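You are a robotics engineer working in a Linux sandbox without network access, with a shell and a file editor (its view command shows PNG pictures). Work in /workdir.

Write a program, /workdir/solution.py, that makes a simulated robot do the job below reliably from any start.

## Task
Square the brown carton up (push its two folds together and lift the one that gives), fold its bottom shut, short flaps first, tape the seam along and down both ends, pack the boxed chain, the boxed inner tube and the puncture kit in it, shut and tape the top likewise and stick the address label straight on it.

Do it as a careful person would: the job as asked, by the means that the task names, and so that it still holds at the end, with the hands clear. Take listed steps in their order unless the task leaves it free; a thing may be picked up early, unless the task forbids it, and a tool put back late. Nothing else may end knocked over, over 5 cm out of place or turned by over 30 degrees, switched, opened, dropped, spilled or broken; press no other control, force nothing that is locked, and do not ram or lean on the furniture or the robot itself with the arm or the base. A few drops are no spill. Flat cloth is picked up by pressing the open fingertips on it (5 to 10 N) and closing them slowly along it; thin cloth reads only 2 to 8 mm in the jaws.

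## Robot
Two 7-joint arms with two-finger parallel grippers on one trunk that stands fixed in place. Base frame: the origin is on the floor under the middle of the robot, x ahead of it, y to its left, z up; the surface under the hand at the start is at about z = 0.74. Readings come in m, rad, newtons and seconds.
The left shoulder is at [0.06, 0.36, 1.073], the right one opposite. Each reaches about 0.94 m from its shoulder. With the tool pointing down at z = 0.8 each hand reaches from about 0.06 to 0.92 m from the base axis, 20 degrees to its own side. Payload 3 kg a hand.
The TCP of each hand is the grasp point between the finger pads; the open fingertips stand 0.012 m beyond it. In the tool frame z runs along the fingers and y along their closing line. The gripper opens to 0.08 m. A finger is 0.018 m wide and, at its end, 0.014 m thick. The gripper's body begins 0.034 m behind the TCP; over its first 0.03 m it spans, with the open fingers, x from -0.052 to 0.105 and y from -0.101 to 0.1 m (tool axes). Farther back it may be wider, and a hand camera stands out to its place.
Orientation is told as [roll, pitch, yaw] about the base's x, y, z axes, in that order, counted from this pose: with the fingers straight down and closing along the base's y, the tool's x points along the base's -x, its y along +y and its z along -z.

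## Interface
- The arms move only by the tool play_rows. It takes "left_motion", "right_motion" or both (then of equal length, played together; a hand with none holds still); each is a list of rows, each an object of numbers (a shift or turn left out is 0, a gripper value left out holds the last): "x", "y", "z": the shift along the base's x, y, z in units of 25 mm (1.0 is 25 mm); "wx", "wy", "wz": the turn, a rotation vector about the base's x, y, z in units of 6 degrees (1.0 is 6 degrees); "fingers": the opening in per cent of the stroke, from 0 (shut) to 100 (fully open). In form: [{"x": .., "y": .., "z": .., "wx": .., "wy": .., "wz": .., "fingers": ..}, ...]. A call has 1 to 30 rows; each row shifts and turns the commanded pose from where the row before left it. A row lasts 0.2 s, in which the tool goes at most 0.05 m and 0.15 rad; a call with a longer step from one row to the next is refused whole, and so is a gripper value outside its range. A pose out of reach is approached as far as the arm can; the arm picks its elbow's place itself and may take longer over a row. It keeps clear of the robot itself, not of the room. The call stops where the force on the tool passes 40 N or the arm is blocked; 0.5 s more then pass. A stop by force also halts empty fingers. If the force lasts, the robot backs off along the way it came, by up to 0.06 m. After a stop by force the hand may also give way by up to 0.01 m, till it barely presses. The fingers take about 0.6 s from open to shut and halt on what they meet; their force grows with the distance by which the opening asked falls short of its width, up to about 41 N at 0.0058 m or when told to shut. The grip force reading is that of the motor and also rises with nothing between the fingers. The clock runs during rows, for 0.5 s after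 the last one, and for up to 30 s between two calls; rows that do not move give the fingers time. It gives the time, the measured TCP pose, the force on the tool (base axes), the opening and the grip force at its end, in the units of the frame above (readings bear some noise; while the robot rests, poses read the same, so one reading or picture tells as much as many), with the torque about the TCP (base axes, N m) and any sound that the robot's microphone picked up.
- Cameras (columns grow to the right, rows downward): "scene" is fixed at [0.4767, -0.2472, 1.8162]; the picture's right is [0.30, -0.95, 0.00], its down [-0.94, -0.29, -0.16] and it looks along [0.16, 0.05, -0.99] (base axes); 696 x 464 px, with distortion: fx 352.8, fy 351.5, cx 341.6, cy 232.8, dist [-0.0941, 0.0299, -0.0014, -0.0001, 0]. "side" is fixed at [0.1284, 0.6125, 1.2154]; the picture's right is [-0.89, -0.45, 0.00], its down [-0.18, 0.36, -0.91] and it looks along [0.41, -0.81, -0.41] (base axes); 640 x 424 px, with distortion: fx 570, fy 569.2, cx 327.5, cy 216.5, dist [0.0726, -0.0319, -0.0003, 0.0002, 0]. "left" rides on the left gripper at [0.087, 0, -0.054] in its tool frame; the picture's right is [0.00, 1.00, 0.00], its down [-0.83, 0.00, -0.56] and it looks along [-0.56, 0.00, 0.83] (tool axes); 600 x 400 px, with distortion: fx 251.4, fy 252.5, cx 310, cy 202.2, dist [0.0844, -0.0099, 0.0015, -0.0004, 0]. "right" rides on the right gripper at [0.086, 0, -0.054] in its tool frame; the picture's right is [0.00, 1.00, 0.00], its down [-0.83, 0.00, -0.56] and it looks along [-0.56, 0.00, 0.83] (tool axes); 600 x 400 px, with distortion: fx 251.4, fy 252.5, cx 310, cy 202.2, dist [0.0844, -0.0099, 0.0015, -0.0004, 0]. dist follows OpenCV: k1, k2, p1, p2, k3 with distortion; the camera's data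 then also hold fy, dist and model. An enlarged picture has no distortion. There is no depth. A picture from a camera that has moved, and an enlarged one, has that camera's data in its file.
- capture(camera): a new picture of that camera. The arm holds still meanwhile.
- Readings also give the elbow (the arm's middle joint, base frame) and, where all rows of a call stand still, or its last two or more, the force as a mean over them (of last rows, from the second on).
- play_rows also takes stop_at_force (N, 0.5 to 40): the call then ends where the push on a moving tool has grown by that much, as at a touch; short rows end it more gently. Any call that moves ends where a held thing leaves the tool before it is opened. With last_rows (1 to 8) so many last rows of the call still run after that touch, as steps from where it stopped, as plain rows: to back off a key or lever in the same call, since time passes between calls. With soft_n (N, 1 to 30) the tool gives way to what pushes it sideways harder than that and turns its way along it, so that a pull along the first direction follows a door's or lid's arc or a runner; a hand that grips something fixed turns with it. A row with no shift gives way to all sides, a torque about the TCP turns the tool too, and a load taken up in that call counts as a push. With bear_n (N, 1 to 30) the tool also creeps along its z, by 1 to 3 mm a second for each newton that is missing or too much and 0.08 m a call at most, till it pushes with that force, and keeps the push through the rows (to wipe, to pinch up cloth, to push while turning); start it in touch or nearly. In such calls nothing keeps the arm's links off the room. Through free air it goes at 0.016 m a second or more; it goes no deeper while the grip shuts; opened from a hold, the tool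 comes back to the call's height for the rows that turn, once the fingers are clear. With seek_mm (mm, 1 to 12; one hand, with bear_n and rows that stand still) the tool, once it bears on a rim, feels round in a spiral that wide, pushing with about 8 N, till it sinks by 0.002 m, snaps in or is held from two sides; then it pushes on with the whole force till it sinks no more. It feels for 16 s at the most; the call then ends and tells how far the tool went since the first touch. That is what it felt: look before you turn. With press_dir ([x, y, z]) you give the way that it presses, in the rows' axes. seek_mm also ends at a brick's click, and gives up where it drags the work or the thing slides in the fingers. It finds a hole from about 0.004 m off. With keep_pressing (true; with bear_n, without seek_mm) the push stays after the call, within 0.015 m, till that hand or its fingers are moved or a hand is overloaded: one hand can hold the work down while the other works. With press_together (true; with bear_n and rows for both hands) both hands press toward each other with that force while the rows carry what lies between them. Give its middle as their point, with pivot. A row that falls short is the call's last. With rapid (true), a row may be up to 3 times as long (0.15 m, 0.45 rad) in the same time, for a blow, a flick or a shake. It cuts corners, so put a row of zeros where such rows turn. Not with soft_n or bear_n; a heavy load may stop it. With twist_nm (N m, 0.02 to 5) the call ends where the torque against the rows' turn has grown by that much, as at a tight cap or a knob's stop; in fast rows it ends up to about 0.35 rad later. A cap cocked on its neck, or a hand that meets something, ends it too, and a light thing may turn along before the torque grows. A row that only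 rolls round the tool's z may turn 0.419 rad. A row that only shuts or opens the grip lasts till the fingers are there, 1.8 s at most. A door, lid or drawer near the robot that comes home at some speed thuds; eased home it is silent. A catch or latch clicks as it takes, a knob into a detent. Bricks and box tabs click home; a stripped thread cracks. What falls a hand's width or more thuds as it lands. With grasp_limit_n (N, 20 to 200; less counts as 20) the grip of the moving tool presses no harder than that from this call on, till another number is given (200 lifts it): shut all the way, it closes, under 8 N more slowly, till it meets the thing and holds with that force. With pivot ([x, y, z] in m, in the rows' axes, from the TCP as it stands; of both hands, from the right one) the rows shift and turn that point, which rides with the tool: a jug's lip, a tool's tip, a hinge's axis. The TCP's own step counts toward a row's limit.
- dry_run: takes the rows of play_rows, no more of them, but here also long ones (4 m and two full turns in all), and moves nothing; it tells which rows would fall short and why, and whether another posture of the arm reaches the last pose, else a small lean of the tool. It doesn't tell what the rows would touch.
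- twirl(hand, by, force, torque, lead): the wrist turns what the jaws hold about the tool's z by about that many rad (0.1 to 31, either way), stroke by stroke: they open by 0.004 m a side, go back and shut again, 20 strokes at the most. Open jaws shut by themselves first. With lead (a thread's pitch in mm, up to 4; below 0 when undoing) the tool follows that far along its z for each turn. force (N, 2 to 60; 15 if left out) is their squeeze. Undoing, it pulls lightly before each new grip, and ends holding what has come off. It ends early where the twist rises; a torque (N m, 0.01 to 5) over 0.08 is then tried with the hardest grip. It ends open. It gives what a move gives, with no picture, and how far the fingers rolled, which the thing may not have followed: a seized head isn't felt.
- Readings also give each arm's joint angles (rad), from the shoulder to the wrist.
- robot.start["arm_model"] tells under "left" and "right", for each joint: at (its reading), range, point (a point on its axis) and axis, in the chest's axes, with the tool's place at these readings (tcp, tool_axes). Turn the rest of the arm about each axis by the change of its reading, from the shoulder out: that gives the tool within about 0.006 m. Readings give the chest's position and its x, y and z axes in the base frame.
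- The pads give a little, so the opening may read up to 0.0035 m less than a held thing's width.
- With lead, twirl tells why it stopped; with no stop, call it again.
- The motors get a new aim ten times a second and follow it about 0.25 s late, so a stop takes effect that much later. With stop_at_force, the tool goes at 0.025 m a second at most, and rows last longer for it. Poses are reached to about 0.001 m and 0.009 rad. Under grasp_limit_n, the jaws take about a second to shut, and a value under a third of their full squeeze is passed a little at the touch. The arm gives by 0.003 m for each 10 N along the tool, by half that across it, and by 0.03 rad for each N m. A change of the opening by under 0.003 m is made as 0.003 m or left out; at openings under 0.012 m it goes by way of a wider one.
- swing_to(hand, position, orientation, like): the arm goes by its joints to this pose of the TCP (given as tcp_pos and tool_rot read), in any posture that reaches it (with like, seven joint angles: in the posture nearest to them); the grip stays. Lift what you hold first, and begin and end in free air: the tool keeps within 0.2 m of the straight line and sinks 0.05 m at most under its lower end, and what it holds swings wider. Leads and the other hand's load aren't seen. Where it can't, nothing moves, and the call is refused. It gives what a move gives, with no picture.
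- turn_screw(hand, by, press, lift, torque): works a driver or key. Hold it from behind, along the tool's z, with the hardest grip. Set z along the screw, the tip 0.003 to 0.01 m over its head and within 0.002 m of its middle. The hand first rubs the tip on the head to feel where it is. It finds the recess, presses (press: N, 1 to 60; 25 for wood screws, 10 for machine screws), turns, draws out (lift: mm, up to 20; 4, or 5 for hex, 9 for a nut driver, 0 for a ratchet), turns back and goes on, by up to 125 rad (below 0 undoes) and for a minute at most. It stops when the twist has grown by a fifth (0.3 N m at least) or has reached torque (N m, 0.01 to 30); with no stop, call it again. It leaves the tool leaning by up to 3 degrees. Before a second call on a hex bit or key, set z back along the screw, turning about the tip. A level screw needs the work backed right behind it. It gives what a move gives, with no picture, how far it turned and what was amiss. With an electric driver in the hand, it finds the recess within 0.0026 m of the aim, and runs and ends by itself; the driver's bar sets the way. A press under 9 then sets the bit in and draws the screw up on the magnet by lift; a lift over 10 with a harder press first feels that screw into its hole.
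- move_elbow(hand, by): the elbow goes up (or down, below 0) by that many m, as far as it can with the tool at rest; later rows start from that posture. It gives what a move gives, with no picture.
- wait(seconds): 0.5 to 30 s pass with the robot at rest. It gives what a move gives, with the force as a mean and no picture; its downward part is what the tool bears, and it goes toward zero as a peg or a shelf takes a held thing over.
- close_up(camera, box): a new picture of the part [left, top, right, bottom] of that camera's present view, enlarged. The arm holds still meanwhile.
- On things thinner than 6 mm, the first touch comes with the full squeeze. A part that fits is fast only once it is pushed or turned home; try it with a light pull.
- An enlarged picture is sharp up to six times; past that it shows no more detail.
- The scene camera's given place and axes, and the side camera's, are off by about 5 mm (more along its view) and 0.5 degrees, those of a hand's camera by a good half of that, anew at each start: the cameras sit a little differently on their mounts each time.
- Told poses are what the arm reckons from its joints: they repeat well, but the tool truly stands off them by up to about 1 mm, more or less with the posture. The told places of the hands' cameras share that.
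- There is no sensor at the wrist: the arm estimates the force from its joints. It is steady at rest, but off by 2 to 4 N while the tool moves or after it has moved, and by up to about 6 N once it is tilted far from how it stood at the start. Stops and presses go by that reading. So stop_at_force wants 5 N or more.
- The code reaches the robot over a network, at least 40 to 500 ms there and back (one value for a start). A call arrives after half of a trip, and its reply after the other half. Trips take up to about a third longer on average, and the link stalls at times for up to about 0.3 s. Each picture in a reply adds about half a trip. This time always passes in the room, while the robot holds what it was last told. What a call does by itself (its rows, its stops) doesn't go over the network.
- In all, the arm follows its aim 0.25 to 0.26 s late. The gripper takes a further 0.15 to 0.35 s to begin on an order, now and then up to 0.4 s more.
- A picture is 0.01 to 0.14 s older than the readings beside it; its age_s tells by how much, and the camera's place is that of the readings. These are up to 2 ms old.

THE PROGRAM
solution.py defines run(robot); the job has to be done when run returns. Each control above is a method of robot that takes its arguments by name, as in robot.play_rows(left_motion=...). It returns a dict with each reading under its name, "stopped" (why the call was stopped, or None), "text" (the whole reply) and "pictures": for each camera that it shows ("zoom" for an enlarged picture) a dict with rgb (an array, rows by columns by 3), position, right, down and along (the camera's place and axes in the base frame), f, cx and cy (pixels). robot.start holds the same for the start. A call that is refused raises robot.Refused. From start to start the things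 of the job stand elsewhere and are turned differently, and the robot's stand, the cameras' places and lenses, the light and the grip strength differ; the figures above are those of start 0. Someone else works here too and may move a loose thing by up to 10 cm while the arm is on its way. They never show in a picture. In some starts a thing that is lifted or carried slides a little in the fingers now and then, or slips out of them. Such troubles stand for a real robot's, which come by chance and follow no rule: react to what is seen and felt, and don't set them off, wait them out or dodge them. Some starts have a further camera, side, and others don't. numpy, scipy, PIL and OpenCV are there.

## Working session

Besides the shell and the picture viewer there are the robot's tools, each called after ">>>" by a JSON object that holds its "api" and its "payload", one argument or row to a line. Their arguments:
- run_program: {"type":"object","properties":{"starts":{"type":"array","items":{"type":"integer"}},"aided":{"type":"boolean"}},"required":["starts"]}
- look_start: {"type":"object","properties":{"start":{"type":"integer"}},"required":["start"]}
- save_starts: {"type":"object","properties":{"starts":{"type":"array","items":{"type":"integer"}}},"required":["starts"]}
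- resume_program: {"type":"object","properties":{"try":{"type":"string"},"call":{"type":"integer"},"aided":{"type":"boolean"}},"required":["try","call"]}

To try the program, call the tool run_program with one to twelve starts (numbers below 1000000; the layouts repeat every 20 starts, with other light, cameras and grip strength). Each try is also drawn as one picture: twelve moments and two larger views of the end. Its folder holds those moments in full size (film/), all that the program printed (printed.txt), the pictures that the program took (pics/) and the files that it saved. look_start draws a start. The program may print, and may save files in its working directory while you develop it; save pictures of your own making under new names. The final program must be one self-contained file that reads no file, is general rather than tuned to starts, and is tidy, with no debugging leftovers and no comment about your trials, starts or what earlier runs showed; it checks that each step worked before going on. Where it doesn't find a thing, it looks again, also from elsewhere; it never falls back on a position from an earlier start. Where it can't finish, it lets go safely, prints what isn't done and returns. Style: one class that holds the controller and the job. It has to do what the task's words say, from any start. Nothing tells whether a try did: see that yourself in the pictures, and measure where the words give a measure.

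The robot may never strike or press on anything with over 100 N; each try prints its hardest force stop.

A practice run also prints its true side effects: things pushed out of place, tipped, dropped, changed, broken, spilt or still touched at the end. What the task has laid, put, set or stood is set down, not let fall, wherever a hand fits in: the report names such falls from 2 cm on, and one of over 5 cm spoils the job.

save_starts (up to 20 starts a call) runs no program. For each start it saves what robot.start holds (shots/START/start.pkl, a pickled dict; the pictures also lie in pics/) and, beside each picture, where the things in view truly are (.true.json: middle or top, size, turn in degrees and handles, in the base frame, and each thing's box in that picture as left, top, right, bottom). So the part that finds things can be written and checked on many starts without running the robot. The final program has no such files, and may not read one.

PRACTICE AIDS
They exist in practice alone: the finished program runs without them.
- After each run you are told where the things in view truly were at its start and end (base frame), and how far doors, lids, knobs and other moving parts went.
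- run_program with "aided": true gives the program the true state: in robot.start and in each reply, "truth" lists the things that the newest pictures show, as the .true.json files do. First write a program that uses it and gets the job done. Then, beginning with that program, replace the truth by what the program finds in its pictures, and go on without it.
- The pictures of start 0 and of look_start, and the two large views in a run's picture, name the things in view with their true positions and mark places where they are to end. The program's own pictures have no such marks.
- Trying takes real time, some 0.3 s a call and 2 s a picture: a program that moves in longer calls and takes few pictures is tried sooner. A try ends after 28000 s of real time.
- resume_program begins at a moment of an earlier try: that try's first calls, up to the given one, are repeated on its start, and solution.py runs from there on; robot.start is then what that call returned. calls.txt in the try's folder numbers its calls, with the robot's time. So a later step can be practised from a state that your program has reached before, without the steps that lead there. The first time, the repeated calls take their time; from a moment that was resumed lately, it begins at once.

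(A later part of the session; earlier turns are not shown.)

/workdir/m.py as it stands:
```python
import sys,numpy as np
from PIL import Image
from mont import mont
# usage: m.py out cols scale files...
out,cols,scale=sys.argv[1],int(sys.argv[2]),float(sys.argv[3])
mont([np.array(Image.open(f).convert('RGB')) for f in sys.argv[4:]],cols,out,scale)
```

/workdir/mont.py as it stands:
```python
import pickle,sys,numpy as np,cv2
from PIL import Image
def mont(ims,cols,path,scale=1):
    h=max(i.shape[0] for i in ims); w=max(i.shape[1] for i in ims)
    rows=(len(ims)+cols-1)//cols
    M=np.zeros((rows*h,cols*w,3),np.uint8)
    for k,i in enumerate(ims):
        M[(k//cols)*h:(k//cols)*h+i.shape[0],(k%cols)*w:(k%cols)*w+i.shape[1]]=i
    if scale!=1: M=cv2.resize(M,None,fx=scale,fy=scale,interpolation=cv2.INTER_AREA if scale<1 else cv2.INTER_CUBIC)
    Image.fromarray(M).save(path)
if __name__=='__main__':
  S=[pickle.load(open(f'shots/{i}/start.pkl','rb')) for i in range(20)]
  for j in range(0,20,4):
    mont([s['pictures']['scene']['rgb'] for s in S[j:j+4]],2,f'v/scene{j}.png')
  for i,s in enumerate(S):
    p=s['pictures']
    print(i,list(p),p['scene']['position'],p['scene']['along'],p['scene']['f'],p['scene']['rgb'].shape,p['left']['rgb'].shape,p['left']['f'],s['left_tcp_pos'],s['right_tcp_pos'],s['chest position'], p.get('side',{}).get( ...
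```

>>> {"api": "run_program", "payload": {
  "starts": [0,1,2,3,4,5,6,7,8,9],
  "aided": true
}}

```text
start 0: the program ran to its end; ended at 13 s after 12 calls; force stops 0; side effects: none; picture: runs/044_start0/film.png
truly, at the start (base frame, m): brown carton middle [0.511, -0.184, 0.742], turned -100.0 degrees; boxed chain middle [0.505, 0.109, 0.757], turned -4.0 degrees; brown carton inside top [0.472, -0.177, 0.819], turned -100.0 degrees; boxed inner tube middle [0.51, 0.189, 0.766], turned -4.0 degrees; puncture kit middle [0.499, 0.03, 0.756], turned -4.0 degrees; address label middle [0.719, -0.411, 0.815], turned -76.0 degrees; brown carton back bottom flap middle [0.402, -0.316, 0.751], turned to 0.0 degrees (shut 90.0, open 0.0); brown carton right bottom flap middle [0.399, -0.352, 0.744], turned to -0.0 degrees (shut 90.0, open 0.0); brown carton back wall middle [0.484, -0.331, 0.751], turned to 178.0 degrees (shut 90.0, open 0.0); folded orange t-shirt middle [0.76, 0.207, 0.771], turned -89.0 degrees; brown carton back top flap middle [0.567, -0.346, 0.751], turned to 0.0 degrees (shut 90.0, open 0.0); folded orange t-shirt middle [0.768, 0.212, 0.75], turned -91.0 degrees; order tray middle [0.505, 0.109, 0.747], turned -94.0 degrees; brown carton front bottom flap middle [0.429, -0.169, 0.742], turned to 0.0 degrees (shut 90.0, open 0.0); brown carton left bottom flap middle [0.439, -0.135, 0.749], turned to 0.0 degrees (shut 90.0, open 0.0); brown carton left wall middle [0.517, -0.149, 0.749], turned to 2.0 degrees (shut 90.0, open 0.0)
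truly, at the end (base frame, m): brown carton middle [0.511, -0.184, 0.742], turned -100.0 degrees; boxed chain middle [0.505, 0.109, 0.757], turned -4.0 degrees; brown carton inside top [0.472, -0.177, 0.819], turned -100.0 degrees; boxed inner tube middle [0.51, 0.189, 0.766], turned -4.0 degrees; puncture kit middle [0.499, 0.03, 0.756], turned -4.0 degrees; address label middle [0.719, -0.411, 0.815], turned -76.0 degrees; brown carton back top flap middle [0.567, -0.346, 0.751], turned to 0.0 degrees (shut 90.0, open 0.0); brown carton right top flap middle [0.556, -0.38, 0.744], turned to -0.0 degrees (shut 90.0, open 0.0); order tray middle [0.505, 0.109, 0.747], turned -94.0 degrees; brown carton back wall middle [0.484, -0.331, 0.751], turned to 178.0 degrees (shut 90.0, open 0.0); brown carton right wall middle [0.478, -0.366, 0.744], turned to 2.0 degrees (shut 90.0, open 0.0); label feeder middle [0.744, -0.405, 0.777], turned -76.0 degrees; brown carton right bottom flap middle [0.399, -0.352, 0.744], turned to -0.0 degrees (shut 90.0, open 0.0); brown carton back bottom flap middle [0.402, -0.316, 0.751], turned to 0.0 degrees (shut 90.0, open 0.0); red tape gun middle [0.461, -0.561, 0.769], turned -88.0 degrees; folded orange t-shirt middle [0.76, 0.207, 0.771], turned -89.0 degrees
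truly, parts that move: brown carton back bottom flap turns from 90 (shut) to 0 (open) degrees: 0 at the start, 0 to 0 on the way, 0 at the end; brown carton right bottom flap turns from 90 (shut) to 0 (open) degrees: -0 at the start, -0 to -0 on the way, -0 at the end; brown carton back wall turns from 90 (shut) to 0 (open) degrees: 178 at the start, 178 to 178 on the way, 178 at the end; brown carton back top flap turns from 90 (shut) to 0 (open) degrees: 0 at the start, 0 to 0 on the way, 0 at the end; brown carton front bottom flap turns from 90 (shut) to 0 (open) degrees: 0 at the start, 0 to 0 on the way, 0 at the end; brown carton left bottom flap turns from 90 (shut) to 0 (open) degrees: 0 at the start, 0 to 0 on the way, 0 at the end; brown carton left wall turns from 90 (shut) to 0 (open) degrees: 2 at the start, 2 to 2 on the way, 2 at the end; brown carton front top flap turns from 90 (shut) to 0 (open) degrees: 0 at the start, 0 to 0 on the way, 0 at the end

start 1: the program ran to its end; ended at 16 s after 12 calls; force stops 0; side effects: none; picture: runs/044_start1/film.png
truly, at the start (base frame, m): brown carton middle [0.696, -0.069, 0.742], turned -117.0 degrees; boxed chain middle [0.638, 0.223, 0.757], turned -4.0 degrees; brown carton inside top [0.661, -0.051, 0.818], turned -117.0 degrees; boxed inner tube middle [0.644, 0.302, 0.766], turned -4.0 degrees; puncture kit middle [0.632, 0.143, 0.756], turned -4.0 degrees; address label middle [0.829, -0.339, 0.815], turned -96.0 degrees; order tray middle [0.638, 0.223, 0.747], turned -94.0 degrees; brown carton back bottom flap middle [0.552, -0.164, 0.751], turned to 0.0 degrees (shut 90.0, open 0.0); brown carton right bottom flap middle [0.54, -0.197, 0.744], turned to -0.0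 degrees (shut 90.0, open 0.0); brown carton back wall middle [0.627, -0.202, 0.751], turned to 178.0 degrees (shut 90.0, open 0.0); brown carton right wall middle [0.61, -0.234, 0.744], turned to 2.0 degrees (shut 90.0, open 0.0); brown carton left bottom flap middle [0.641, -0.001, 0.748], turned to 0.0 degrees (shut 90.0, open 0.0); brown carton back top flap middle [0.701, -0.241, 0.751], turned to 0.0 degrees (shut 90.0, open 0.0); brown carton right top flap middle [0.681, -0.27, 0.744], turned to -0.0 degrees (shut 90.0, open 0.0); brown carton front bottom flap middle [0.621, -0.031, 0.742], turned to 0.0 degrees (shut 90.0, open 0.0); brown carton left wall middle [0.712, -0.038, 0.748], turned to 2.0 degrees (shut 90.0, open 0.0)
truly, at the end (base frame, m): brown carton middle [0.696, -0.069, 0.742], turned -117.0 degrees; boxed chain middle [0.638, 0.223, 0.757], turned -4.0 degrees; brown carton inside top [0.661, -0.051, 0.818], turned -117.0 degrees; boxed inner tube middle [0.644, 0.302, 0.766], turned -4.0 degrees; puncture kit middle [0.632, 0.143, 0.756], turned -4.0 degrees; address label middle [0.829, -0.339, 0.815], turned -96.0 degrees; red tape gun middle [0.623, -0.495, 0.769], turned -106.0 degrees; order tray middle [0.638, 0.223, 0.747], turned -94.0 degrees; brown carton left bottom flap middle [0.641, -0.001, 0.748], turned to 0.0 degrees (shut 90.0, open 0.0); brown carton right wall middle [0.61, -0.234, 0.744], turned to 2.0 degrees (shut 90.0, open 0.0); brown carton right top flap middle [0.681, -0.27, 0.744], turned to -0.0 degrees (shut 90.0, open 0.0); brown carton front bottom flap middle [0.621, -0.031, 0.742], turned to 0.0 degrees (shut 90.0, open 0.0); brown carton back wall middle [0.627, -0.202, 0.751], turned to 178.0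 degrees (shut 90.0, open 0.0); brown carton right bottom flap middle [0.54, -0.197, 0.744], turned to -0.0 degrees (shut 90.0, open 0.0); brown carton back top flap middle [0.701, -0.241, 0.751], turned to 0.0 degrees (shut 90.0, open 0.0); brown carton back bottom flap middle [0.552, -0.164, 0.751], turned to 0.0 degrees (shut 90.0, open 0.0)
truly, parts that move: brown carton back bottom flap turns from 90 (shut) to 0 (open) degrees: 0 at the start, 0 to 0 on the way, 0 at the end; brown carton right bottom flap turns from 90 (shut) to 0 (open) degrees: -0 at the start, -0 to -0 on the way, -0 at the end; brown carton back wall turns from 90 (shut) to 0 (open) degrees: 178 at the start, 178 to 178 on the way, 178 at the end; brown carton right wall turns from 90 (shut) to 0 (open) degrees: 2 at the start, 2 to 2 on the way, 2 at the end; brown carton left bottom flap turns from 90 (shut) to 0 (open) degrees: 0 at the start, 0 to 0 on the way, 0 at the end; brown carton back top flap turns from 90 (shut) to 0 (open) degrees: 0 at the start, 0 to 0 on the way, 0 at the end; brown carton right top flap turns from 90 (shut) to 0 (open) degrees: -0 at the start, -0 to -0 on the way, -0 at the end; brown carton front bottom flap turns from 90 (shut) to 0 (open) degrees: 0 at the start, 0 to 0 on the way, 0 at the end

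start 2: the program ran to its end; ended at 16 s after 12 calls; force stops 0; side effects: none; picture: runs/044_start2/film.png
truly, at the start (base frame, m): brown carton middle [0.521, -0.076, 0.742], turned -94.0 degrees; boxed chain middle [0.548, 0.21, 0.757], turned 1.0 degrees; brown carton inside top [0.482, -0.073, 0.818], turned -94.0 degrees; boxed inner tube middle [0.546, 0.29, 0.766], turned 1.0 degrees; puncture kit middle [0.55, 0.13, 0.756], turned 1.0 degrees; address label middle [0.744, -0.35, 0.815], turned -66.0 degrees; order tray middle [0.548, 0.21, 0.747], turned -89.0 degrees; brown carton back wall middle [0.511, -0.225, 0.751], turned to 178.0 degrees (shut 90.0, open 0.0); brown carton back bottom flap middle [0.427, -0.219, 0.751], turned to 0.0 degrees (shut 90.0, open 0.0); brown carton right wall middle [0.508, -0.26, 0.744], turned to 2.0 degrees (shut 90.0, open 0.0); brown carton right bottom flap middle [0.428, -0.254, 0.744], turned to -0.0 degrees (shut 90.0, open 0.0); folded orange t-shirt middle [0.81, 0.307, 0.771], turned -89.0 degrees; brown carton back top flap middle [0.594, -0.231, 0.751], turned to 0.0 degrees (shut 90.0, open 0.0); brown carton right top flap middle [0.588, -0.266, 0.744], turned to -0.0 degrees (shut 90.0, open 0.0); folded orange t-shirt middle [0.818, 0.312, 0.75], turned -91.0 degrees; brown carton front bottom flap middle [0.438, -0.07, 0.742], turned to 0.0 degrees (shut 90.0, open 0.0)
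truly, at the end (base frame, m): brown carton middle [0.521, -0.076, 0.742], turned -94.0 degrees; boxed chain middle [0.548, 0.21, 0.757], turned 1.0 degrees; brown carton inside top [0.482, -0.073, 0.818], turned -94.0 degrees; boxed inner tube middle [0.546, 0.29, 0.766], turned 1.0 degrees; puncture kit middle [0.55, 0.13, 0.756], turned 1.0 degrees; address label middle [0.744, -0.35, 0.815], turned -66.0 degrees; order tray middle [0.548, 0.21, 0.747], turned -89.0 degrees; red tape gun middle [0.54, -0.524, 0.769], turned -71.0 degrees; brown carton right top flap middle [0.588, -0.266, 0.744], turned to -0.0 degrees (shut 90.0, open 0.0); brown carton right wall middle [0.508, -0.26, 0.744], turned to 2.0 degrees (shut 90.0, open 0.0); brown carton back top flap middle [0.594, -0.231, 0.751], turned to 0.0 degrees (shut 90.0, open 0.0); brown carton back wall middle [0.511, -0.225, 0.751], turned to 178.0 degrees (shut 90.0, open 0.0); brown carton left wall middle [0.524, -0.041, 0.748], turned to 2.0 degrees (shut 90.0, open 0.0); label feeder middle [0.768, -0.339, 0.777], turned -66.0 degrees; brown carton left top flap middle [0.604, -0.046, 0.748], turned to 0.0 degrees (shut 90.0, open 0.0); brown carton right bottom flap middle [0.428, -0.254, 0.744], turned to -0.0 degrees (shut 90.0, open 0.0)
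truly, parts that move: brown carton back wall turns from 90 (shut) to 0 (open) degrees: 178 at the start, 178 to 178 on the way, 178 at the end; brown carton back bottom flap turns from 90 (shut) to 0 (open) degrees: 0 at the start, 0 to 0 on the way, 0 at the end; brown carton right wall turns from 90 (shut) to 0 (open) degrees: 2 at the start, 2 to 2 on the way, 2 at the end; brown carton right bottom flap turns from 90 (shut) to 0 (open) degrees: -0 at the start, -0 to -0 on the way, -0 at the end; brown carton back top flap turns from 90 (shut) to 0 (open) degrees: 0 at the start, 0 to 0 on the way, 0 at the end; brown carton right top flap turns from 90 (shut) to 0 (open) degrees: -0 at the start, -0 to -0 on the way, -0 at the end; brown carton front bottom flap turns from 90 (shut) to 0 (open) degrees: 0 at the start, 0 to 0 on the way, 0 at the end; brown carton left top flap turns from 90 (shut) to 0 (open) degrees: 0 at the start, 0 to 0 on the way, 0 at the end

start 3: the program ran to its end; ended at 12 s after 12 calls; force stops 0; side effects: none; picture: runs/044_start3/film.png
truly, at the start (base frame, m): brown carton middle [0.578, -0.07, 0.742], turned -63.0 degrees; boxed chain middle [0.609, 0.219, 0.757], turned -3.0 degrees; brown carton inside top [0.543, -0.088, 0.819], turned -63.0 degrees; boxed inner tube middle [0.614, 0.299, 0.766], turned -3.0 degrees; puncture kit middle [0.604, 0.14, 0.756], turned -3.0 degrees; address label middle [0.807, -0.313, 0.815], turned -96.0 degrees; order tray middle [0.609, 0.219, 0.747], turned -93.0 degrees; brown carton back wall middle [0.647, -0.203, 0.751], turned to 178.0 degrees (shut 90.0, open 0.0); brown carton back bottom flap middle [0.573, -0.242, 0.751], turned to 0.3 degrees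 (shut 90.0, open 0.0); brown carton right wall middle [0.663, -0.234, 0.744], turned to 2.0 degrees (shut 90.0, open 0.0); brown carton right bottom flap middle [0.592, -0.271, 0.744], turned to -0.0 degrees (shut 90.0, open 0.0); brown carton back top flap middle [0.721, -0.164, 0.751], turned to 0.0 degrees (shut 90.0, open 0.0); brown carton front bottom flap middle [0.504, -0.108, 0.742], turned to 0.0 degrees (shut 90.0, open 0.0); brown carton left wall middle [0.562, -0.039, 0.749], turned to 2.0 degrees (shut 90.0, open 0.0); brown carton left bottom flap middle [0.491, -0.075, 0.749], turned to 0.0 degrees (shut 90.0, open 0.0); brown carton front top flap middle [0.653, -0.031, 0.742], turned to 0.0 degrees (shut 90.0, open 0.0)
truly, at the end (base frame, m): brown carton middle [0.578, -0.07, 0.742], turned -63.0 degrees; boxed chain middle [0.609, 0.219, 0.757], turned -3.0 degrees; brown carton inside top [0.543, -0.088, 0.819], turned -63.0 degrees; boxed inner tube middle [0.614, 0.299, 0.766], turned -3.0 degrees; puncture kit middle [0.604, 0.14, 0.756], turned -3.0 degrees; address label middle [0.807, -0.313, 0.815], turned -96.0 degrees; red tape gun middle [0.61, -0.499, 0.769], turned -91.0 degrees; order tray middle [0.609, 0.219, 0.747], turned -93.0 degrees; brown carton right bottom flap middle [0.592, -0.271, 0.744], turned to -0.0 degrees (shut 90.0, open 0.0); brown carton back bottom flap middle [0.573, -0.242, 0.751], turned to 0.3 degrees (shut 90.0, open 0.0); brown carton left top flap middle [0.633, -0.002, 0.749], turned to 0.0 degrees (shut 90.0, open 0.0); brown carton left wall middle [0.562, -0.039, 0.749], turned to 2.0 degrees (shut 90.0, open 0.0); brown carton right wall middle [0.663, -0.234, 0.744], turned to 2.0 degrees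 (shut 90.0, open 0.0); brown carton front top flap middle [0.653, -0.031, 0.742], turned to 0.0 degrees (shut 90.0, open 0.0); brown carton back wall middle [0.647, -0.203, 0.751], turned to 178.0 degrees (shut 90.0, open 0.0); brown carton left bottom flap middle [0.491, -0.075, 0.749], turned to 0.0 degrees (shut 90.0, open 0.0)
truly, parts that move: brown carton back wall turns from 90 (shut) to 0 (open) degrees: 178 at the start, 178 to 178 on the way, 178 at the end; brown carton back bottom flap turns from 90 (shut) to 0 (open) degrees: 0.3 at the start, 0.3 to 0.3 on the way, 0.3 at the end; brown carton right wall turns from 90 (shut) to 0 (open) degrees: 2 at the start, 2 to 2 on the way, 2 at the end; brown carton right bottom flap turns from 90 (shut) to 0 (open) degrees: -0 at the start, -0 to -0 on the way, -0 at the end; brown carton back top flap turns from 90 (shut) to 0 (open) degrees: 0 at the start, 0 to 0 on the way, 0 at the end; brown carton front bottom flap turns from 90 (shut) to 0 (open) degrees: 0 at the start, 0 to 0 on the way, 0 at the end; brown carton left wall turns from 90 (shut) to 0 (open) degrees: 2 at the start, 2 to 2 on the way, 2 at the end; brown carton left bottom flap turns from 90 (shut) to 0 (open) degrees: 0 at the start, 0 to 0 on the way, 0 at the end

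start 4: the program ran to its end; ended at 15 s after 12 calls; force stops 0; side effects: none; picture: runs/044_start4/film.png
truly, at the start (base frame, m): brown carton middle [0.554, -0.121, 0.742], turned -102.0 degrees; boxed chain middle [0.528, 0.162, 0.757], turned -2.0 degrees; brown carton inside top [0.515, -0.113, 0.819], turned -102.0 degrees; boxed inner tube middle [0.53, 0.242, 0.766], turned -2.0 degrees; puncture kit middle [0.525, 0.082, 0.756], turned -2.0 degrees; address label middle [0.757, -0.345, 0.815], turned -91.0 degrees; order tray middle [0.528, 0.162, 0.747], turned -92.0 degrees; brown carton back top flap middle [0.603, -0.285, 0.751], turned to 0.0 degrees (shut 90.0, open 0.0); brown carton back wall middle [0.522, -0.267, 0.751], turned to 178.0 degrees (shut 90.0, open 0.0); label feeder middle [0.783, -0.346, 0.777], turned -91.0 degrees; brown carton back bottom flap middle [0.44, -0.249, 0.751], turned to 0.0 degrees (shut 90.0, open 0.0); brown carton right bottom flap middle [0.436, -0.284, 0.744], turned to 0.0 degrees (shut 90.0, open 0.0); brown carton front top flap middle [0.636, -0.139, 0.742], turned to 0.0 degrees (shut 90.0, open 0.0); folded orange t-shirt middle [0.81, 0.257, 0.771], turned -89.0 degrees; brown carton left top flap middle [0.639, -0.104, 0.749], turned to 0.0 degrees (shut 90.0, open 0.0); folded orange t-shirt middle [0.818, 0.262, 0.75], turned -91.0 degrees
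truly, at the end (base frame, m): brown carton middle [0.554, -0.121, 0.742], turned -102.0 degrees; boxed chain middle [0.528, 0.162, 0.757], turned -2.0 degrees; brown carton inside top [0.515, -0.113, 0.819], turned -102.0 degrees; boxed inner tube middle [0.53, 0.242, 0.766], turned -2.0 degrees; puncture kit middle [0.525, 0.082, 0.756], turned -2.0 degrees; address label middle [0.757, -0.345, 0.815], turned -91.0 degrees; order tray middle [0.528, 0.162, 0.747], turned -92.0 degrees; brown carton right top flap middle [0.592, -0.319, 0.744], turned to -0.0 degrees (shut 90.0, open 0.0); red tape gun middle [0.557, -0.533, 0.769], turned -85.0 degrees; brown carton right wall middle [0.514, -0.302, 0.744], turned to 2.0 degrees (shut 90.0, open 0.0); brown carton back top flap middle [0.603, -0.285, 0.751], turned to 0.0 degrees (shut 90.0, open 0.0); brown carton back wall middle [0.522, -0.267, 0.751], turned to 178.0 degrees (shut 90.0, open 0.0); brown carton right bottom flap middle [0.436, -0.284, 0.744], turned to 0.0 degrees (shut 90.0, open 0.0); brown carton back bottom flap middle [0.44, -0.249, 0.751], turned to 0.0 degrees (shut 90.0, open 0.0); label feeder middle [0.783, -0.346, 0.777], turned -91.0 degrees; brown carton left bottom flap middle [0.483, -0.069, 0.749], turned to 0.0 degrees (shut 90.0, open 0.0)
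truly, parts that move: brown carton back top flap turns from 90 (shut) to 0 (open) degrees: 0 at the start, 0 to 0 on the way, 0 at the end; brown carton back wall turns from 90 (shut) to 0 (open) degrees: 178 at the start, 178 to 178 on the way, 178 at the end; brown carton back bottom flap turns from 90 (shut) to 0 (open) degrees: 0 at the start, 0 to 0 on the way, 0 at the end; brown carton right bottom flap turns from 90 (shut) to 0 (open) degrees: 0 at the start, 0 to 0 on the way, 0 at the end; brown carton front top flap turns from 90 (shut) to 0 (open) degrees: 0 at the start, 0 to 0 on the way, 0 at the end; brown carton left top flap turns from 90 (shut) to 0 (open) degrees: 0 at the start, 0 to 0 on the way, 0 at the end; brown carton left wall turns from 90 (shut) to 0 (open) degrees: 2 at the start, 2 to 2 on the way, 2 at the end; brown carton right top flap turns from 90 (shut) to 0 (open) degrees: -0 at the start, -0 to -0 on the way, -0 at the end

start 5: the program ran to its end; ended at 12 s after 12 calls; force stops 0; side effects: none; picture: runs/044_start5/film.png
truly, at the start (base frame, m): brown carton middle [0.452, -0.154, 0.742], turned -108.0 degrees; boxed chain middle [0.447, 0.174, 0.757], turned 6.0 degrees; brown carton inside top [0.414, -0.142, 0.818], turned -108.0 degrees; boxed inner tube middle [0.439, 0.253, 0.766], turned 6.0 degrees; puncture kit middle [0.455, 0.094, 0.756], turned 6.0 degrees; address label middle [0.68, -0.368, 0.815], turned -79.0 degrees; brown carton back wall middle [0.406, -0.297, 0.751], turned to 178.0 degrees (shut 90.0, open 0.0); brown carton back top flap middle [0.486, -0.323, 0.751], turned to 0.0 degrees (shut 90.0, open 0.0); brown carton back bottom flap middle [0.326, -0.272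, 0.751], turned to 0.0 degrees (shut 90.0, open 0.0); brown carton right bottom flap middle [0.319, -0.306, 0.744], turned to -0.0 degrees (shut 90.0, open 0.0); brown carton front top flap middle [0.532, -0.18, 0.742], turned to 0.0 degrees (shut 90.0, open 0.0); brown carton left wall middle [0.462, -0.121, 0.748], turned to 2.0 degrees (shut 90.0, open 0.0); brown carton front bottom flap middle [0.372, -0.129, 0.742], turned to 0.0 degrees (shut 90.0, open 0.0); brown carton left top flap middle [0.539, -0.145, 0.748], turned to 0.0 degrees (shut 90.0, open 0.0); folded orange t-shirt middle [0.71, 0.257, 0.771], turned -89.0 degrees; brown carton left bottom flap middle [0.386, -0.097, 0.748], turned to 0.0 degrees (shut 90.0, open 0.0)
truly, at the end (base frame, m): brown carton middle [0.452, -0.154, 0.742], turned -108.0 degrees; boxed chain middle [0.447, 0.174, 0.757], turned 6.0 degrees; brown carton inside top [0.414, -0.142, 0.818], turned -108.0 degrees; boxed inner tube middle [0.439, 0.253, 0.766], turned 6.0 degrees; puncture kit middle [0.455, 0.094, 0.756], turned 6.0 degrees; address label middle [0.68, -0.368, 0.815], turned -79.0 degrees; label feeder middle [0.705, -0.363, 0.777], turned -79.0 degrees; brown carton back top flap middle [0.486, -0.323, 0.751], turned to 0.0 degrees (shut 90.0, open 0.0); brown carton right top flap middle [0.472, -0.355, 0.744], turned to -0.0 degrees (shut 90.0, open 0.0); order tray middle [0.447, 0.174, 0.747], turned -84.0 degrees; folded orange t-shirt middle [0.71, 0.257, 0.771], turned -89.0 degrees; brown carton back wall middle [0.406, -0.297, 0.751], turned to 178.0 degrees (shut 90.0, open 0.0); brown carton right wall middle [0.395, -0.331, 0.744], turned to 2.0 degrees (shut 90.0, open 0.0); folded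 orange t-shirt middle [0.718, 0.262, 0.75], turned -91.0 degrees; red tape gun middle [0.408, -0.563, 0.769], turned -86.0 degrees; brown carton front top flap middle [0.532, -0.18, 0.742], turned to 0.0 degrees (shut 90.0, open 0.0)
truly, parts that move: brown carton back wall turns from 90 (shut) to 0 (open) degrees: 178 at the start, 178 to 178 on the way, 178 at the end; brown carton back top flap turns from 90 (shut) to 0 (open) degrees: 0 at the start, 0 to 0 on the way, 0 at the end; brown carton back bottom flap turns from 90 (shut) to 0 (open) degrees: 0 at the start, 0 to 0 on the way, 0 at the end; brown carton right bottom flap turns from 90 (shut) to 0 (open) degrees: -0 at the start, -0 to -0 on the way, -0 at the end; brown carton front top flap turns from 90 (shut) to 0 (open) degrees: 0 at the start, 0 to 0 on the way, 0 at the end; brown carton left wall turns from 90 (shut) to 0 (open) degrees: 2 at the start, 2 to 2 on the way, 2 at the end; brown carton front bottom flap turns from 90 (shut) to 0 (open) degrees: 0 at the start, 0 to 0 on the way, 0 at the end; brown carton left top flap turns from 90 (shut) to 0 (open) degrees: 0 at the start, 0 to 0 on the way, 0 at the end

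start 6: the program ran to its end; ended at 16 s after 12 calls; force stops 0; side effects: none; picture: runs/044_start6/film.png
truly, at the start (base frame, m): brown carton middle [0.645, -0.108, 0.742], turned -98.0 degrees; boxed chain middle [0.648, 0.16, 0.757], turned -4.0 degrees; brown carton inside top [0.606, -0.103, 0.818], turned -98.0 degrees; boxed inner tube middle [0.653, 0.24, 0.766], turned -4.0 degrees; puncture kit middle [0.642, 0.081, 0.756], turned -4.0 degrees; address label middle [0.838, -0.339, 0.815], turned -96.0 degrees; order tray middle [0.648, 0.16, 0.747], turned -94.0 degrees; brown carton back bottom flap middle [0.541, -0.245, 0.751], turned to 0.0 degrees (shut 90.0, open 0.0); brown carton right bottom flap middle [0.54, -0.28, 0.744], turned to -0.0 degrees (shut 90.0, open 0.0); brown carton back wall middle [0.624, -0.257, 0.751], turned to 178.0 degrees (shut 90.0, open 0.0); brown carton right wall middle [0.619, -0.292, 0.744], turned to 2.0 degrees (shut 90.0, open 0.0); brown carton front bottom flap middle [0.562, -0.096, 0.742], turned to 0.0 degrees (shut 90.0, open 0.0); brown carton left bottom flap middle [0.571, -0.062, 0.748], turned to 0.0 degrees (shut 90.0, open 0.0); brown carton back top flap middle [0.707, -0.268, 0.751], turned to 0.0 degrees (shut 90.0, open 0.0); brown carton right top flap middle [0.698, -0.302, 0.744], turned to -0.0 degrees (shut 90.0, open 0.0); brown carton left wall middle [0.65, -0.073, 0.748], turned to 2.0 degrees (shut 90.0, open 0.0)
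truly, at the end (base frame, m): brown carton middle [0.645, -0.108, 0.742], turned -98.0 degrees; boxed chain middle [0.648, 0.16, 0.757], turned -4.0 degrees; brown carton inside top [0.606, -0.103, 0.818], turned -98.0 degrees; boxed inner tube middle [0.653, 0.24, 0.766], turned -4.0 degrees; puncture kit middle [0.642, 0.081, 0.756], turned -4.0 degrees; address label middle [0.838, -0.339, 0.815], turned -96.0 degrees; order tray middle [0.648, 0.16, 0.747], turned -94.0 degrees; brown carton right bottom flap middle [0.54, -0.28, 0.744], turned to -0.0 degrees (shut 90.0, open 0.0); brown carton right wall middle [0.619, -0.292, 0.744], turned to 2.0 degrees (shut 90.0, open 0.0); red tape gun middle [0.646, -0.531, 0.769], turned -86.0 degrees; brown carton back bottom flap middle [0.541, -0.245, 0.751], turned to 0.0 degrees (shut 90.0, open 0.0); brown carton back wall middle [0.624, -0.257, 0.751], turned to 178.0 degrees (shut 90.0, open 0.0); brown carton right top flap middle [0.698, -0.302, 0.744], turned to -0.0 degrees (shut 90.0, open 0.0); brown carton back top flap middle [0.707, -0.268, 0.751], turned to 0.0 degrees (shut 90.0, open 0.0); brown carton left bottom flap middle [0.571, -0.062, 0.748], turned to 0.0 degrees (shut 90.0, open 0.0); brown carton left wall middle [0.65, -0.073, 0.748], turned to 2.0 degrees (shut 90.0, open 0.0)
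truly, parts that move: brown carton back bottom flap turns from 90 (shut) to 0 (open) degrees: 0 at the start, 0 to 0 on the way, 0 at the end; brown carton right bottom flap turns from 90 (shut) to 0 (open) degrees: -0 at the start, -0 to -0 on the way, -0 at the end; brown carton back wall turns from 90 (shut) to 0 (open) degrees: 178 at the start, 178 to 178 on the way, 178 at the end; brown carton right wall turns from 90 (shut) to 0 (open) degrees: 2 at the start, 2 to 2 on the way, 2 at the end; brown carton front bottom flap turns from 90 (shut) to 0 (open) degrees: 0 at the start, 0 to 0 on the way, 0 at the end; brown carton left bottom flap turns from 90 (shut) to 0 (open) degrees: 0 at the start, 0 to 0 on the way, 0 at the end; brown carton back top flap turns from 90 (shut) to 0 (open) degrees: 0 at the start, 0 to 0 on the way, 0 at the end; brown carton right top flap turns from 90 (shut) to 0 (open) degrees: -0 at the start, -0 to -0 on the way, -0 at the end

start 7: the program ran to its end; ended at 14 s after 12 calls; force stops 0; side effects: none; picture: runs/044_start7/film.png
truly, at the start (base frame, m): brown carton middle [0.705, -0.182, 0.742], turned -96.0 degrees; boxed chain middle [0.637, 0.103, 0.757], turned 2.0 degrees; brown carton inside top [0.665, -0.178, 0.818], turned -96.0 degrees; boxed inner tube middle [0.634, 0.183, 0.766], turned 2.0 degrees; puncture kit middle [0.639, 0.023, 0.756], turned 2.0 degrees; address label middle [0.856, -0.407, 0.815], turned -91.0 degrees; order tray middle [0.637, 0.103, 0.747], turned -88.0 degrees; brown carton back bottom flap middle [0.606, -0.322, 0.751], turned to 0.0 degrees (shut 90.0, open 0.0); brown carton right bottom flap middle [0.606, -0.358, 0.744], turned to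 -0.0 degrees (shut 90.0, open 0.0); brown carton front bottom flap middle [0.621, -0.173, 0.742], turned to 0.0 degrees (shut 90.0, open 0.0); brown carton left bottom flap middle [0.629, -0.139, 0.748], turned to 0.0 degrees (shut 90.0, open 0.0); brown carton back wall middle [0.689, -0.331, 0.751], turned to 178.0 degrees (shut 90.0, open 0.0); brown carton left wall middle [0.708, -0.147, 0.748], turned to 2.0 degrees (shut 90.0, open 0.0); brown carton back top flap middle [0.773, -0.34, 0.751], turned to 0.0 degrees (shut 90.0, open 0.0); brown carton front top flap middle [0.788, -0.191, 0.742], turned to 0.0 degrees (shut 90.0, open 0.0); brown carton left top flap middle [0.788, -0.155, 0.748], turned to 0.0 degrees (shut 90.0, open 0.0)
truly, at the end (base frame, m): brown carton middle [0.705, -0.182, 0.742], turned -96.0 degrees; boxed chain middle [0.637, 0.103, 0.757], turned 2.0 degrees; brown carton inside top [0.665, -0.178, 0.818], turned -96.0 degrees; boxed inner tube middle [0.634, 0.183, 0.766], turned 2.0 degrees; puncture kit middle [0.639, 0.023, 0.756], turned 2.0 degrees; address label middle [0.856, -0.407, 0.815], turned -91.0 degrees; brown carton right bottom flap middle [0.606, -0.358, 0.744], turned to -0.0 degrees (shut 90.0, open 0.0); brown carton back bottom flap middle [0.606, -0.322, 0.751], turned to 0.0 degrees (shut 90.0, open 0.0); order tray middle [0.637, 0.103, 0.747], turned -88.0 degrees; brown carton right wall middle [0.686, -0.366, 0.744], turned to 2.0 degrees (shut 90.0, open 0.0); brown carton back wall middle [0.689, -0.331, 0.751], turned to 178.0 degrees (shut 90.0, open 0.0); red tape gun middle [0.631, -0.591, 0.769], turned -78.0 degrees; brown carton right top flap middle [0.765, -0.374, 0.744], turned to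 -0.0 degrees (shut 90.0, open 0.0); brown carton back top flap middle [0.773, -0.34, 0.751], turned to 0.0 degrees (shut 90.0, open 0.0); brown carton front bottom flap middle [0.621, -0.173, 0.742], turned to 0.0 degrees (shut 90.0, open 0.0); brown carton left bottom flap middle [0.629, -0.139, 0.748], turned to 0.0 degrees (shut 90.0, open 0.0)
truly, parts that move: brown carton back bottom flap turns from 90 (shut) to 0 (open) degrees: 0 at the start, 0 to 0 on the way, 0 at the end; brown carton right bottom flap turns from 90 (shut) to 0 (open) degrees: -0 at the start, -0 to -0 on the way, -0 at the end; brown carton front bottom flap turns from 90 (shut) to 0 (open) degrees: 0 at the start, 0 to 0 on the way, 0 at the end; brown carton left bottom flap turns from 90 (shut) to 0 (open) degrees: 0 at the start, 0 to 0 on the way, 0 at the end; brown carton back wall turns from 90 (shut) to 0 (open) degrees: 178 at the start, 178 to 178 on the way, 178 at the end; brown carton left wall turns from 90 (shut) to 0 (open) degrees: 2 at the start, 2 to 2 on the way, 2 at the end; brown carton back top flap turns from 90 (shut) to 0 (open) degrees: 0 at the start, 0 to 0 on the way, 0 at the end; brown carton front top flap turns from 90 (shut) to 0 (open) degrees: 0 at the start, 0 to 0 on the way, 0 at the end

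start 8: the program ran to its end; ended at 13 s after 12 calls; force stops 0; side effects: none; picture: runs/044_start8/film.png
truly, at the start (base frame, m): brown carton middle [0.529, -0.005, 0.742], turned -89.0 degrees; boxed chain middle [0.534, 0.283, 0.757], turned -4.0 degrees; brown carton inside top [0.489, -0.006, 0.818], turned -89.0 degrees; boxed inner tube middle [0.539, 0.363, 0.766], turned -4.0 degrees; puncture kit middle [0.529, 0.203, 0.756], turned -4.0 degrees; address label middle [0.744, -0.236, 0.815], turned -99.0 degrees; brown carton back top flap middle [0.615, -0.153, 0.751], turned to 0.0 degrees (shut 90.0, open 0.0); brown carton back wall middle [0.532, -0.155, 0.751], turned to 178.0 degrees (shut 90.0, open 0.0); brown carton right top flap middle [0.612, -0.188, 0.744], turned to -0.0 degrees (shut 90.0, open 0.0); brown carton right wall middle [0.532, -0.19, 0.744], turned to 2.0 degrees (shut 90.0, open 0.0); brown carton front top flap middle [0.613, -0.003, 0.742], turned to 0.0 degrees (shut 90.0, open 0.0); brown carton left top flap middle [0.608, 0.032, 0.748], turned to 0.0 degrees (shut 90.0, open 0.0); brown carton back bottom flap middle [0.448, -0.156, 0.751], turned to 0.0 degrees (shut 90.0, open 0.0); brown carton left wall middle [0.528, 0.03, 0.748], turned to 2.0 degrees (shut 90.0, open 0.0); label feeder middle [0.77, -0.24, 0.777], turned -99.0 degrees; order tray middle [0.534, 0.283, 0.747], turned -94.0 degrees
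truly, at the end (base frame, m): brown carton middle [0.529, -0.005, 0.742], turned -89.0 degrees; boxed chain middle [0.534, 0.283, 0.757], turned -4.0 degrees; brown carton inside top [0.489, -0.006, 0.818], turned -89.0 degrees; boxed inner tube middle [0.539, 0.363, 0.766], turned -4.0 degrees; puncture kit middle [0.529, 0.203, 0.756], turned -4.0 degrees; address label middle [0.744, -0.236, 0.815], turned -99.0 degrees; red tape gun middle [0.506, -0.467, 0.769], turned -93.0 degrees; brown carton left wall middle [0.528, 0.03, 0.748], turned to 2.0 degrees (shut 90.0, open 0.0); brown carton left top flap middle [0.608, 0.032, 0.748], turned to 0.0 degrees (shut 90.0, open 0.0); order tray middle [0.534, 0.283, 0.747], turned -94.0 degrees; brown carton left bottom flap middle [0.448, 0.029, 0.748], turned to 0.0 degrees (shut 90.0, open 0.0); brown carton front top flap middle [0.613, -0.003, 0.742], turned to 0.0 degrees (shut 90.0, open 0.0); brown carton front bottom flap middle [0.445, -0.006, 0.742], turned to 0.0 degrees (shut 90.0, open 0.0); brown carton right wall middle [0.532, -0.19, 0.744], turned to 2.0 degrees (shut 90.0, open 0.0); brown carton right top flap middle [0.612, -0.188, 0.744], turned to -0.0 degrees (shut 90.0, open 0.0); brown carton right bottom flap middle [0.452, -0.191, 0.744], turned to -0.0 degrees (shut 90.0, open 0.0)
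truly, parts that move: brown carton back top flap turns from 90 (shut) to 0 (open) degrees: 0 at the start, 0 to 0 on the way, 0 at the end; brown carton back wall turns from 90 (shut) to 0 (open) degrees: 178 at the start, 178 to 178 on the way, 178 at the end; brown carton right top flap turns from 90 (shut) to 0 (open) degrees: -0 at the start, -0 to -0 on the way, -0 at the end; brown carton right wall turns from 90 (shut) to 0 (open) degrees: 2 at the start, 2 to 2 on the way, 2 at the end; brown carton front top flap turns from 90 (shut) to 0 (open) degrees: 0 at the start, 0 to 0 on the way, 0 at the end; brown carton left top flap turns from 90 (shut) to 0 (open) degrees: 0 at the start, 0 to 0 on the way, 0 at the end; brown carton back bottom flap turns from 90 (shut) to 0 (open) degrees: 0 at the start, 0 to 0 on the way, 0 at the end; brown carton left wall turns from 90 (shut) to 0 (open) degrees: 2 at the start, 2 to 2 on the way, 2 at the end

start 9: the program ran to its end; ended at 11 s after 12 calls; force stops 0; side effects: none; picture: runs/044_start9/film.png
truly, at the start (base frame, m): brown carton middle [0.471, -0.064, 0.742], turned -90.0 degrees; boxed chain middle [0.463, 0.204, 0.757], turned 2.0 degrees; brown carton inside top [0.431, -0.064, 0.818], turned -90.0 degrees; boxed inner tube middle [0.461, 0.284, 0.766], turned 2.0 degrees; puncture kit middle [0.466, 0.124, 0.756], turned 2.0 degrees; address label middle [0.669, -0.331, 0.815], turned -116.0 degrees; folded orange t-shirt middle [0.71, 0.307, 0.771], turned -89.0 degrees; label feeder middle [0.693, -0.343, 0.777], turned -116.0 degrees; folded orange t-shirt middle [0.718, 0.312, 0.75], turned -91.0 degrees; brown carton back top flap middle [0.554, -0.214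, 0.751], turned to 0.0 degrees (shut 90.0, open 0.0); brown carton right top flap middle [0.55, -0.249, 0.744], turned to -0.0 degrees (shut 90.0, open 0.0); order tray middle [0.463, 0.204, 0.747], turned -88.0 degrees; brown carton back wall middle [0.47, -0.214, 0.751], turned to 178.0 degrees (shut 90.0, open 0.0); brown carton right wall middle [0.47, -0.249, 0.744], turned to 2.0 degrees (shut 90.0, open 0.0); brown carton back bottom flap middle [0.386, -0.213, 0.751], turned to 0.0 degrees (shut 90.0, open 0.0); brown carton right bottom flap middle [0.39, -0.248, 0.744], turned to -0.0 degrees (shut 90.0, open 0.0)
truly, at the end (base frame, m): brown carton middle [0.471, -0.064, 0.742], turned -90.0 degrees; boxed chain middle [0.463, 0.204, 0.757], turned 2.0 degrees; brown carton inside top [0.431, -0.064, 0.818], turned -90.0 degrees; boxed inner tube middle [0.461, 0.284, 0.766], turned 2.0 degrees; puncture kit middle [0.466, 0.124, 0.756], turned 2.0 degrees; address label middle [0.669, -0.331, 0.815], turned -116.0 degrees; label feeder middle [0.693, -0.343, 0.777], turned -116.0 degrees; order tray middle [0.463, 0.204, 0.747], turned -88.0 degrees; brown carton right top flap middle [0.55, -0.249, 0.744], turned to -0.0 degrees (shut 90.0, open 0.0); brown carton left top flap middle [0.551, -0.029, 0.748], turned to 0.0 degrees (shut 90.0, open 0.0); red tape gun middle [0.406, -0.515, 0.769], turned -98.0 degrees; brown carton right wall middle [0.47, -0.249, 0.744], turned to 2.0 degrees (shut 90.0, open 0.0); brown carton back top flap middle [0.554, -0.214, 0.751], turned to 0.0 degrees (shut 90.0, open 0.0); brown carton left wall middle [0.471, -0.029, 0.748], turned to 2.0 degrees (shut 90.0, open 0.0); folded orange t-shirt middle [0.71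, 0.307, 0.771], turned -89.0 degrees; brown carton back wall middle [0.47, -0.214, 0.751], turned to 178.0 degrees (shut 90.0, open 0.0)
truly, parts that move: brown carton back top flap turns from 90 (shut) to 0 (open) degrees: 0 at the start, 0 to 0 on the way, 0 at the end; brown carton right top flap turns from 90 (shut) to 0 (open) degrees: -0 at the start, -0 to -0 on the way, -0 at the end; brown carton back wall turns from 90 (shut) to 0 (open) degrees: 178 at the start, 178 to 178 on the way, 178 at the end; brown carton right wall turns from 90 (shut) to 0 (open) degrees: 2 at the start, 2 to 2 on the way, 2 at the end; brown carton back bottom flap turns from 90 (shut) to 0 (open) degrees: 0 at the start, 0 to 0 on the way, 0 at the end; brown carton right bottom flap turns from 90 (shut) to 0 (open) degrees: -0 at the start, -0 to -0 on the way, -0 at the end; brown carton left top flap turns from 90 (shut) to 0 (open) degrees: 0 at the start, 0 to 0 on the way, 0 at the end; brown carton front top flap turns from 90 (shut) to 0 (open) degrees: 0 at the start, 0 to 0 on the way, 0 at the end
```

```bash
cd /workdir; ls runs/044_start5 runs/044_start5/pics | head -40; python3 m.py v/a.png 4 0.8 $(ls runs/044_start5/pics/*.png | grep -v 000_)
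```

```text
runs/044_start5:
calls.txt
film
film.png
pics
printed.txt
solution.py
truth.pkl

runs/044_start5/pics:
000_left.json
000_left.png
000_right.json
000_right.png
000_scene.json
000_scene.png
000_side.json
000_side.png
002_left.json
002_left.png
003_right.json
003_right.png
006_left.json
006_left.png
007_right.json
007_right.png
009_left.json
009_left.png
010_right.json
010_right.png
013_left.json
013_left.png
014_right.json
014_right.png
```

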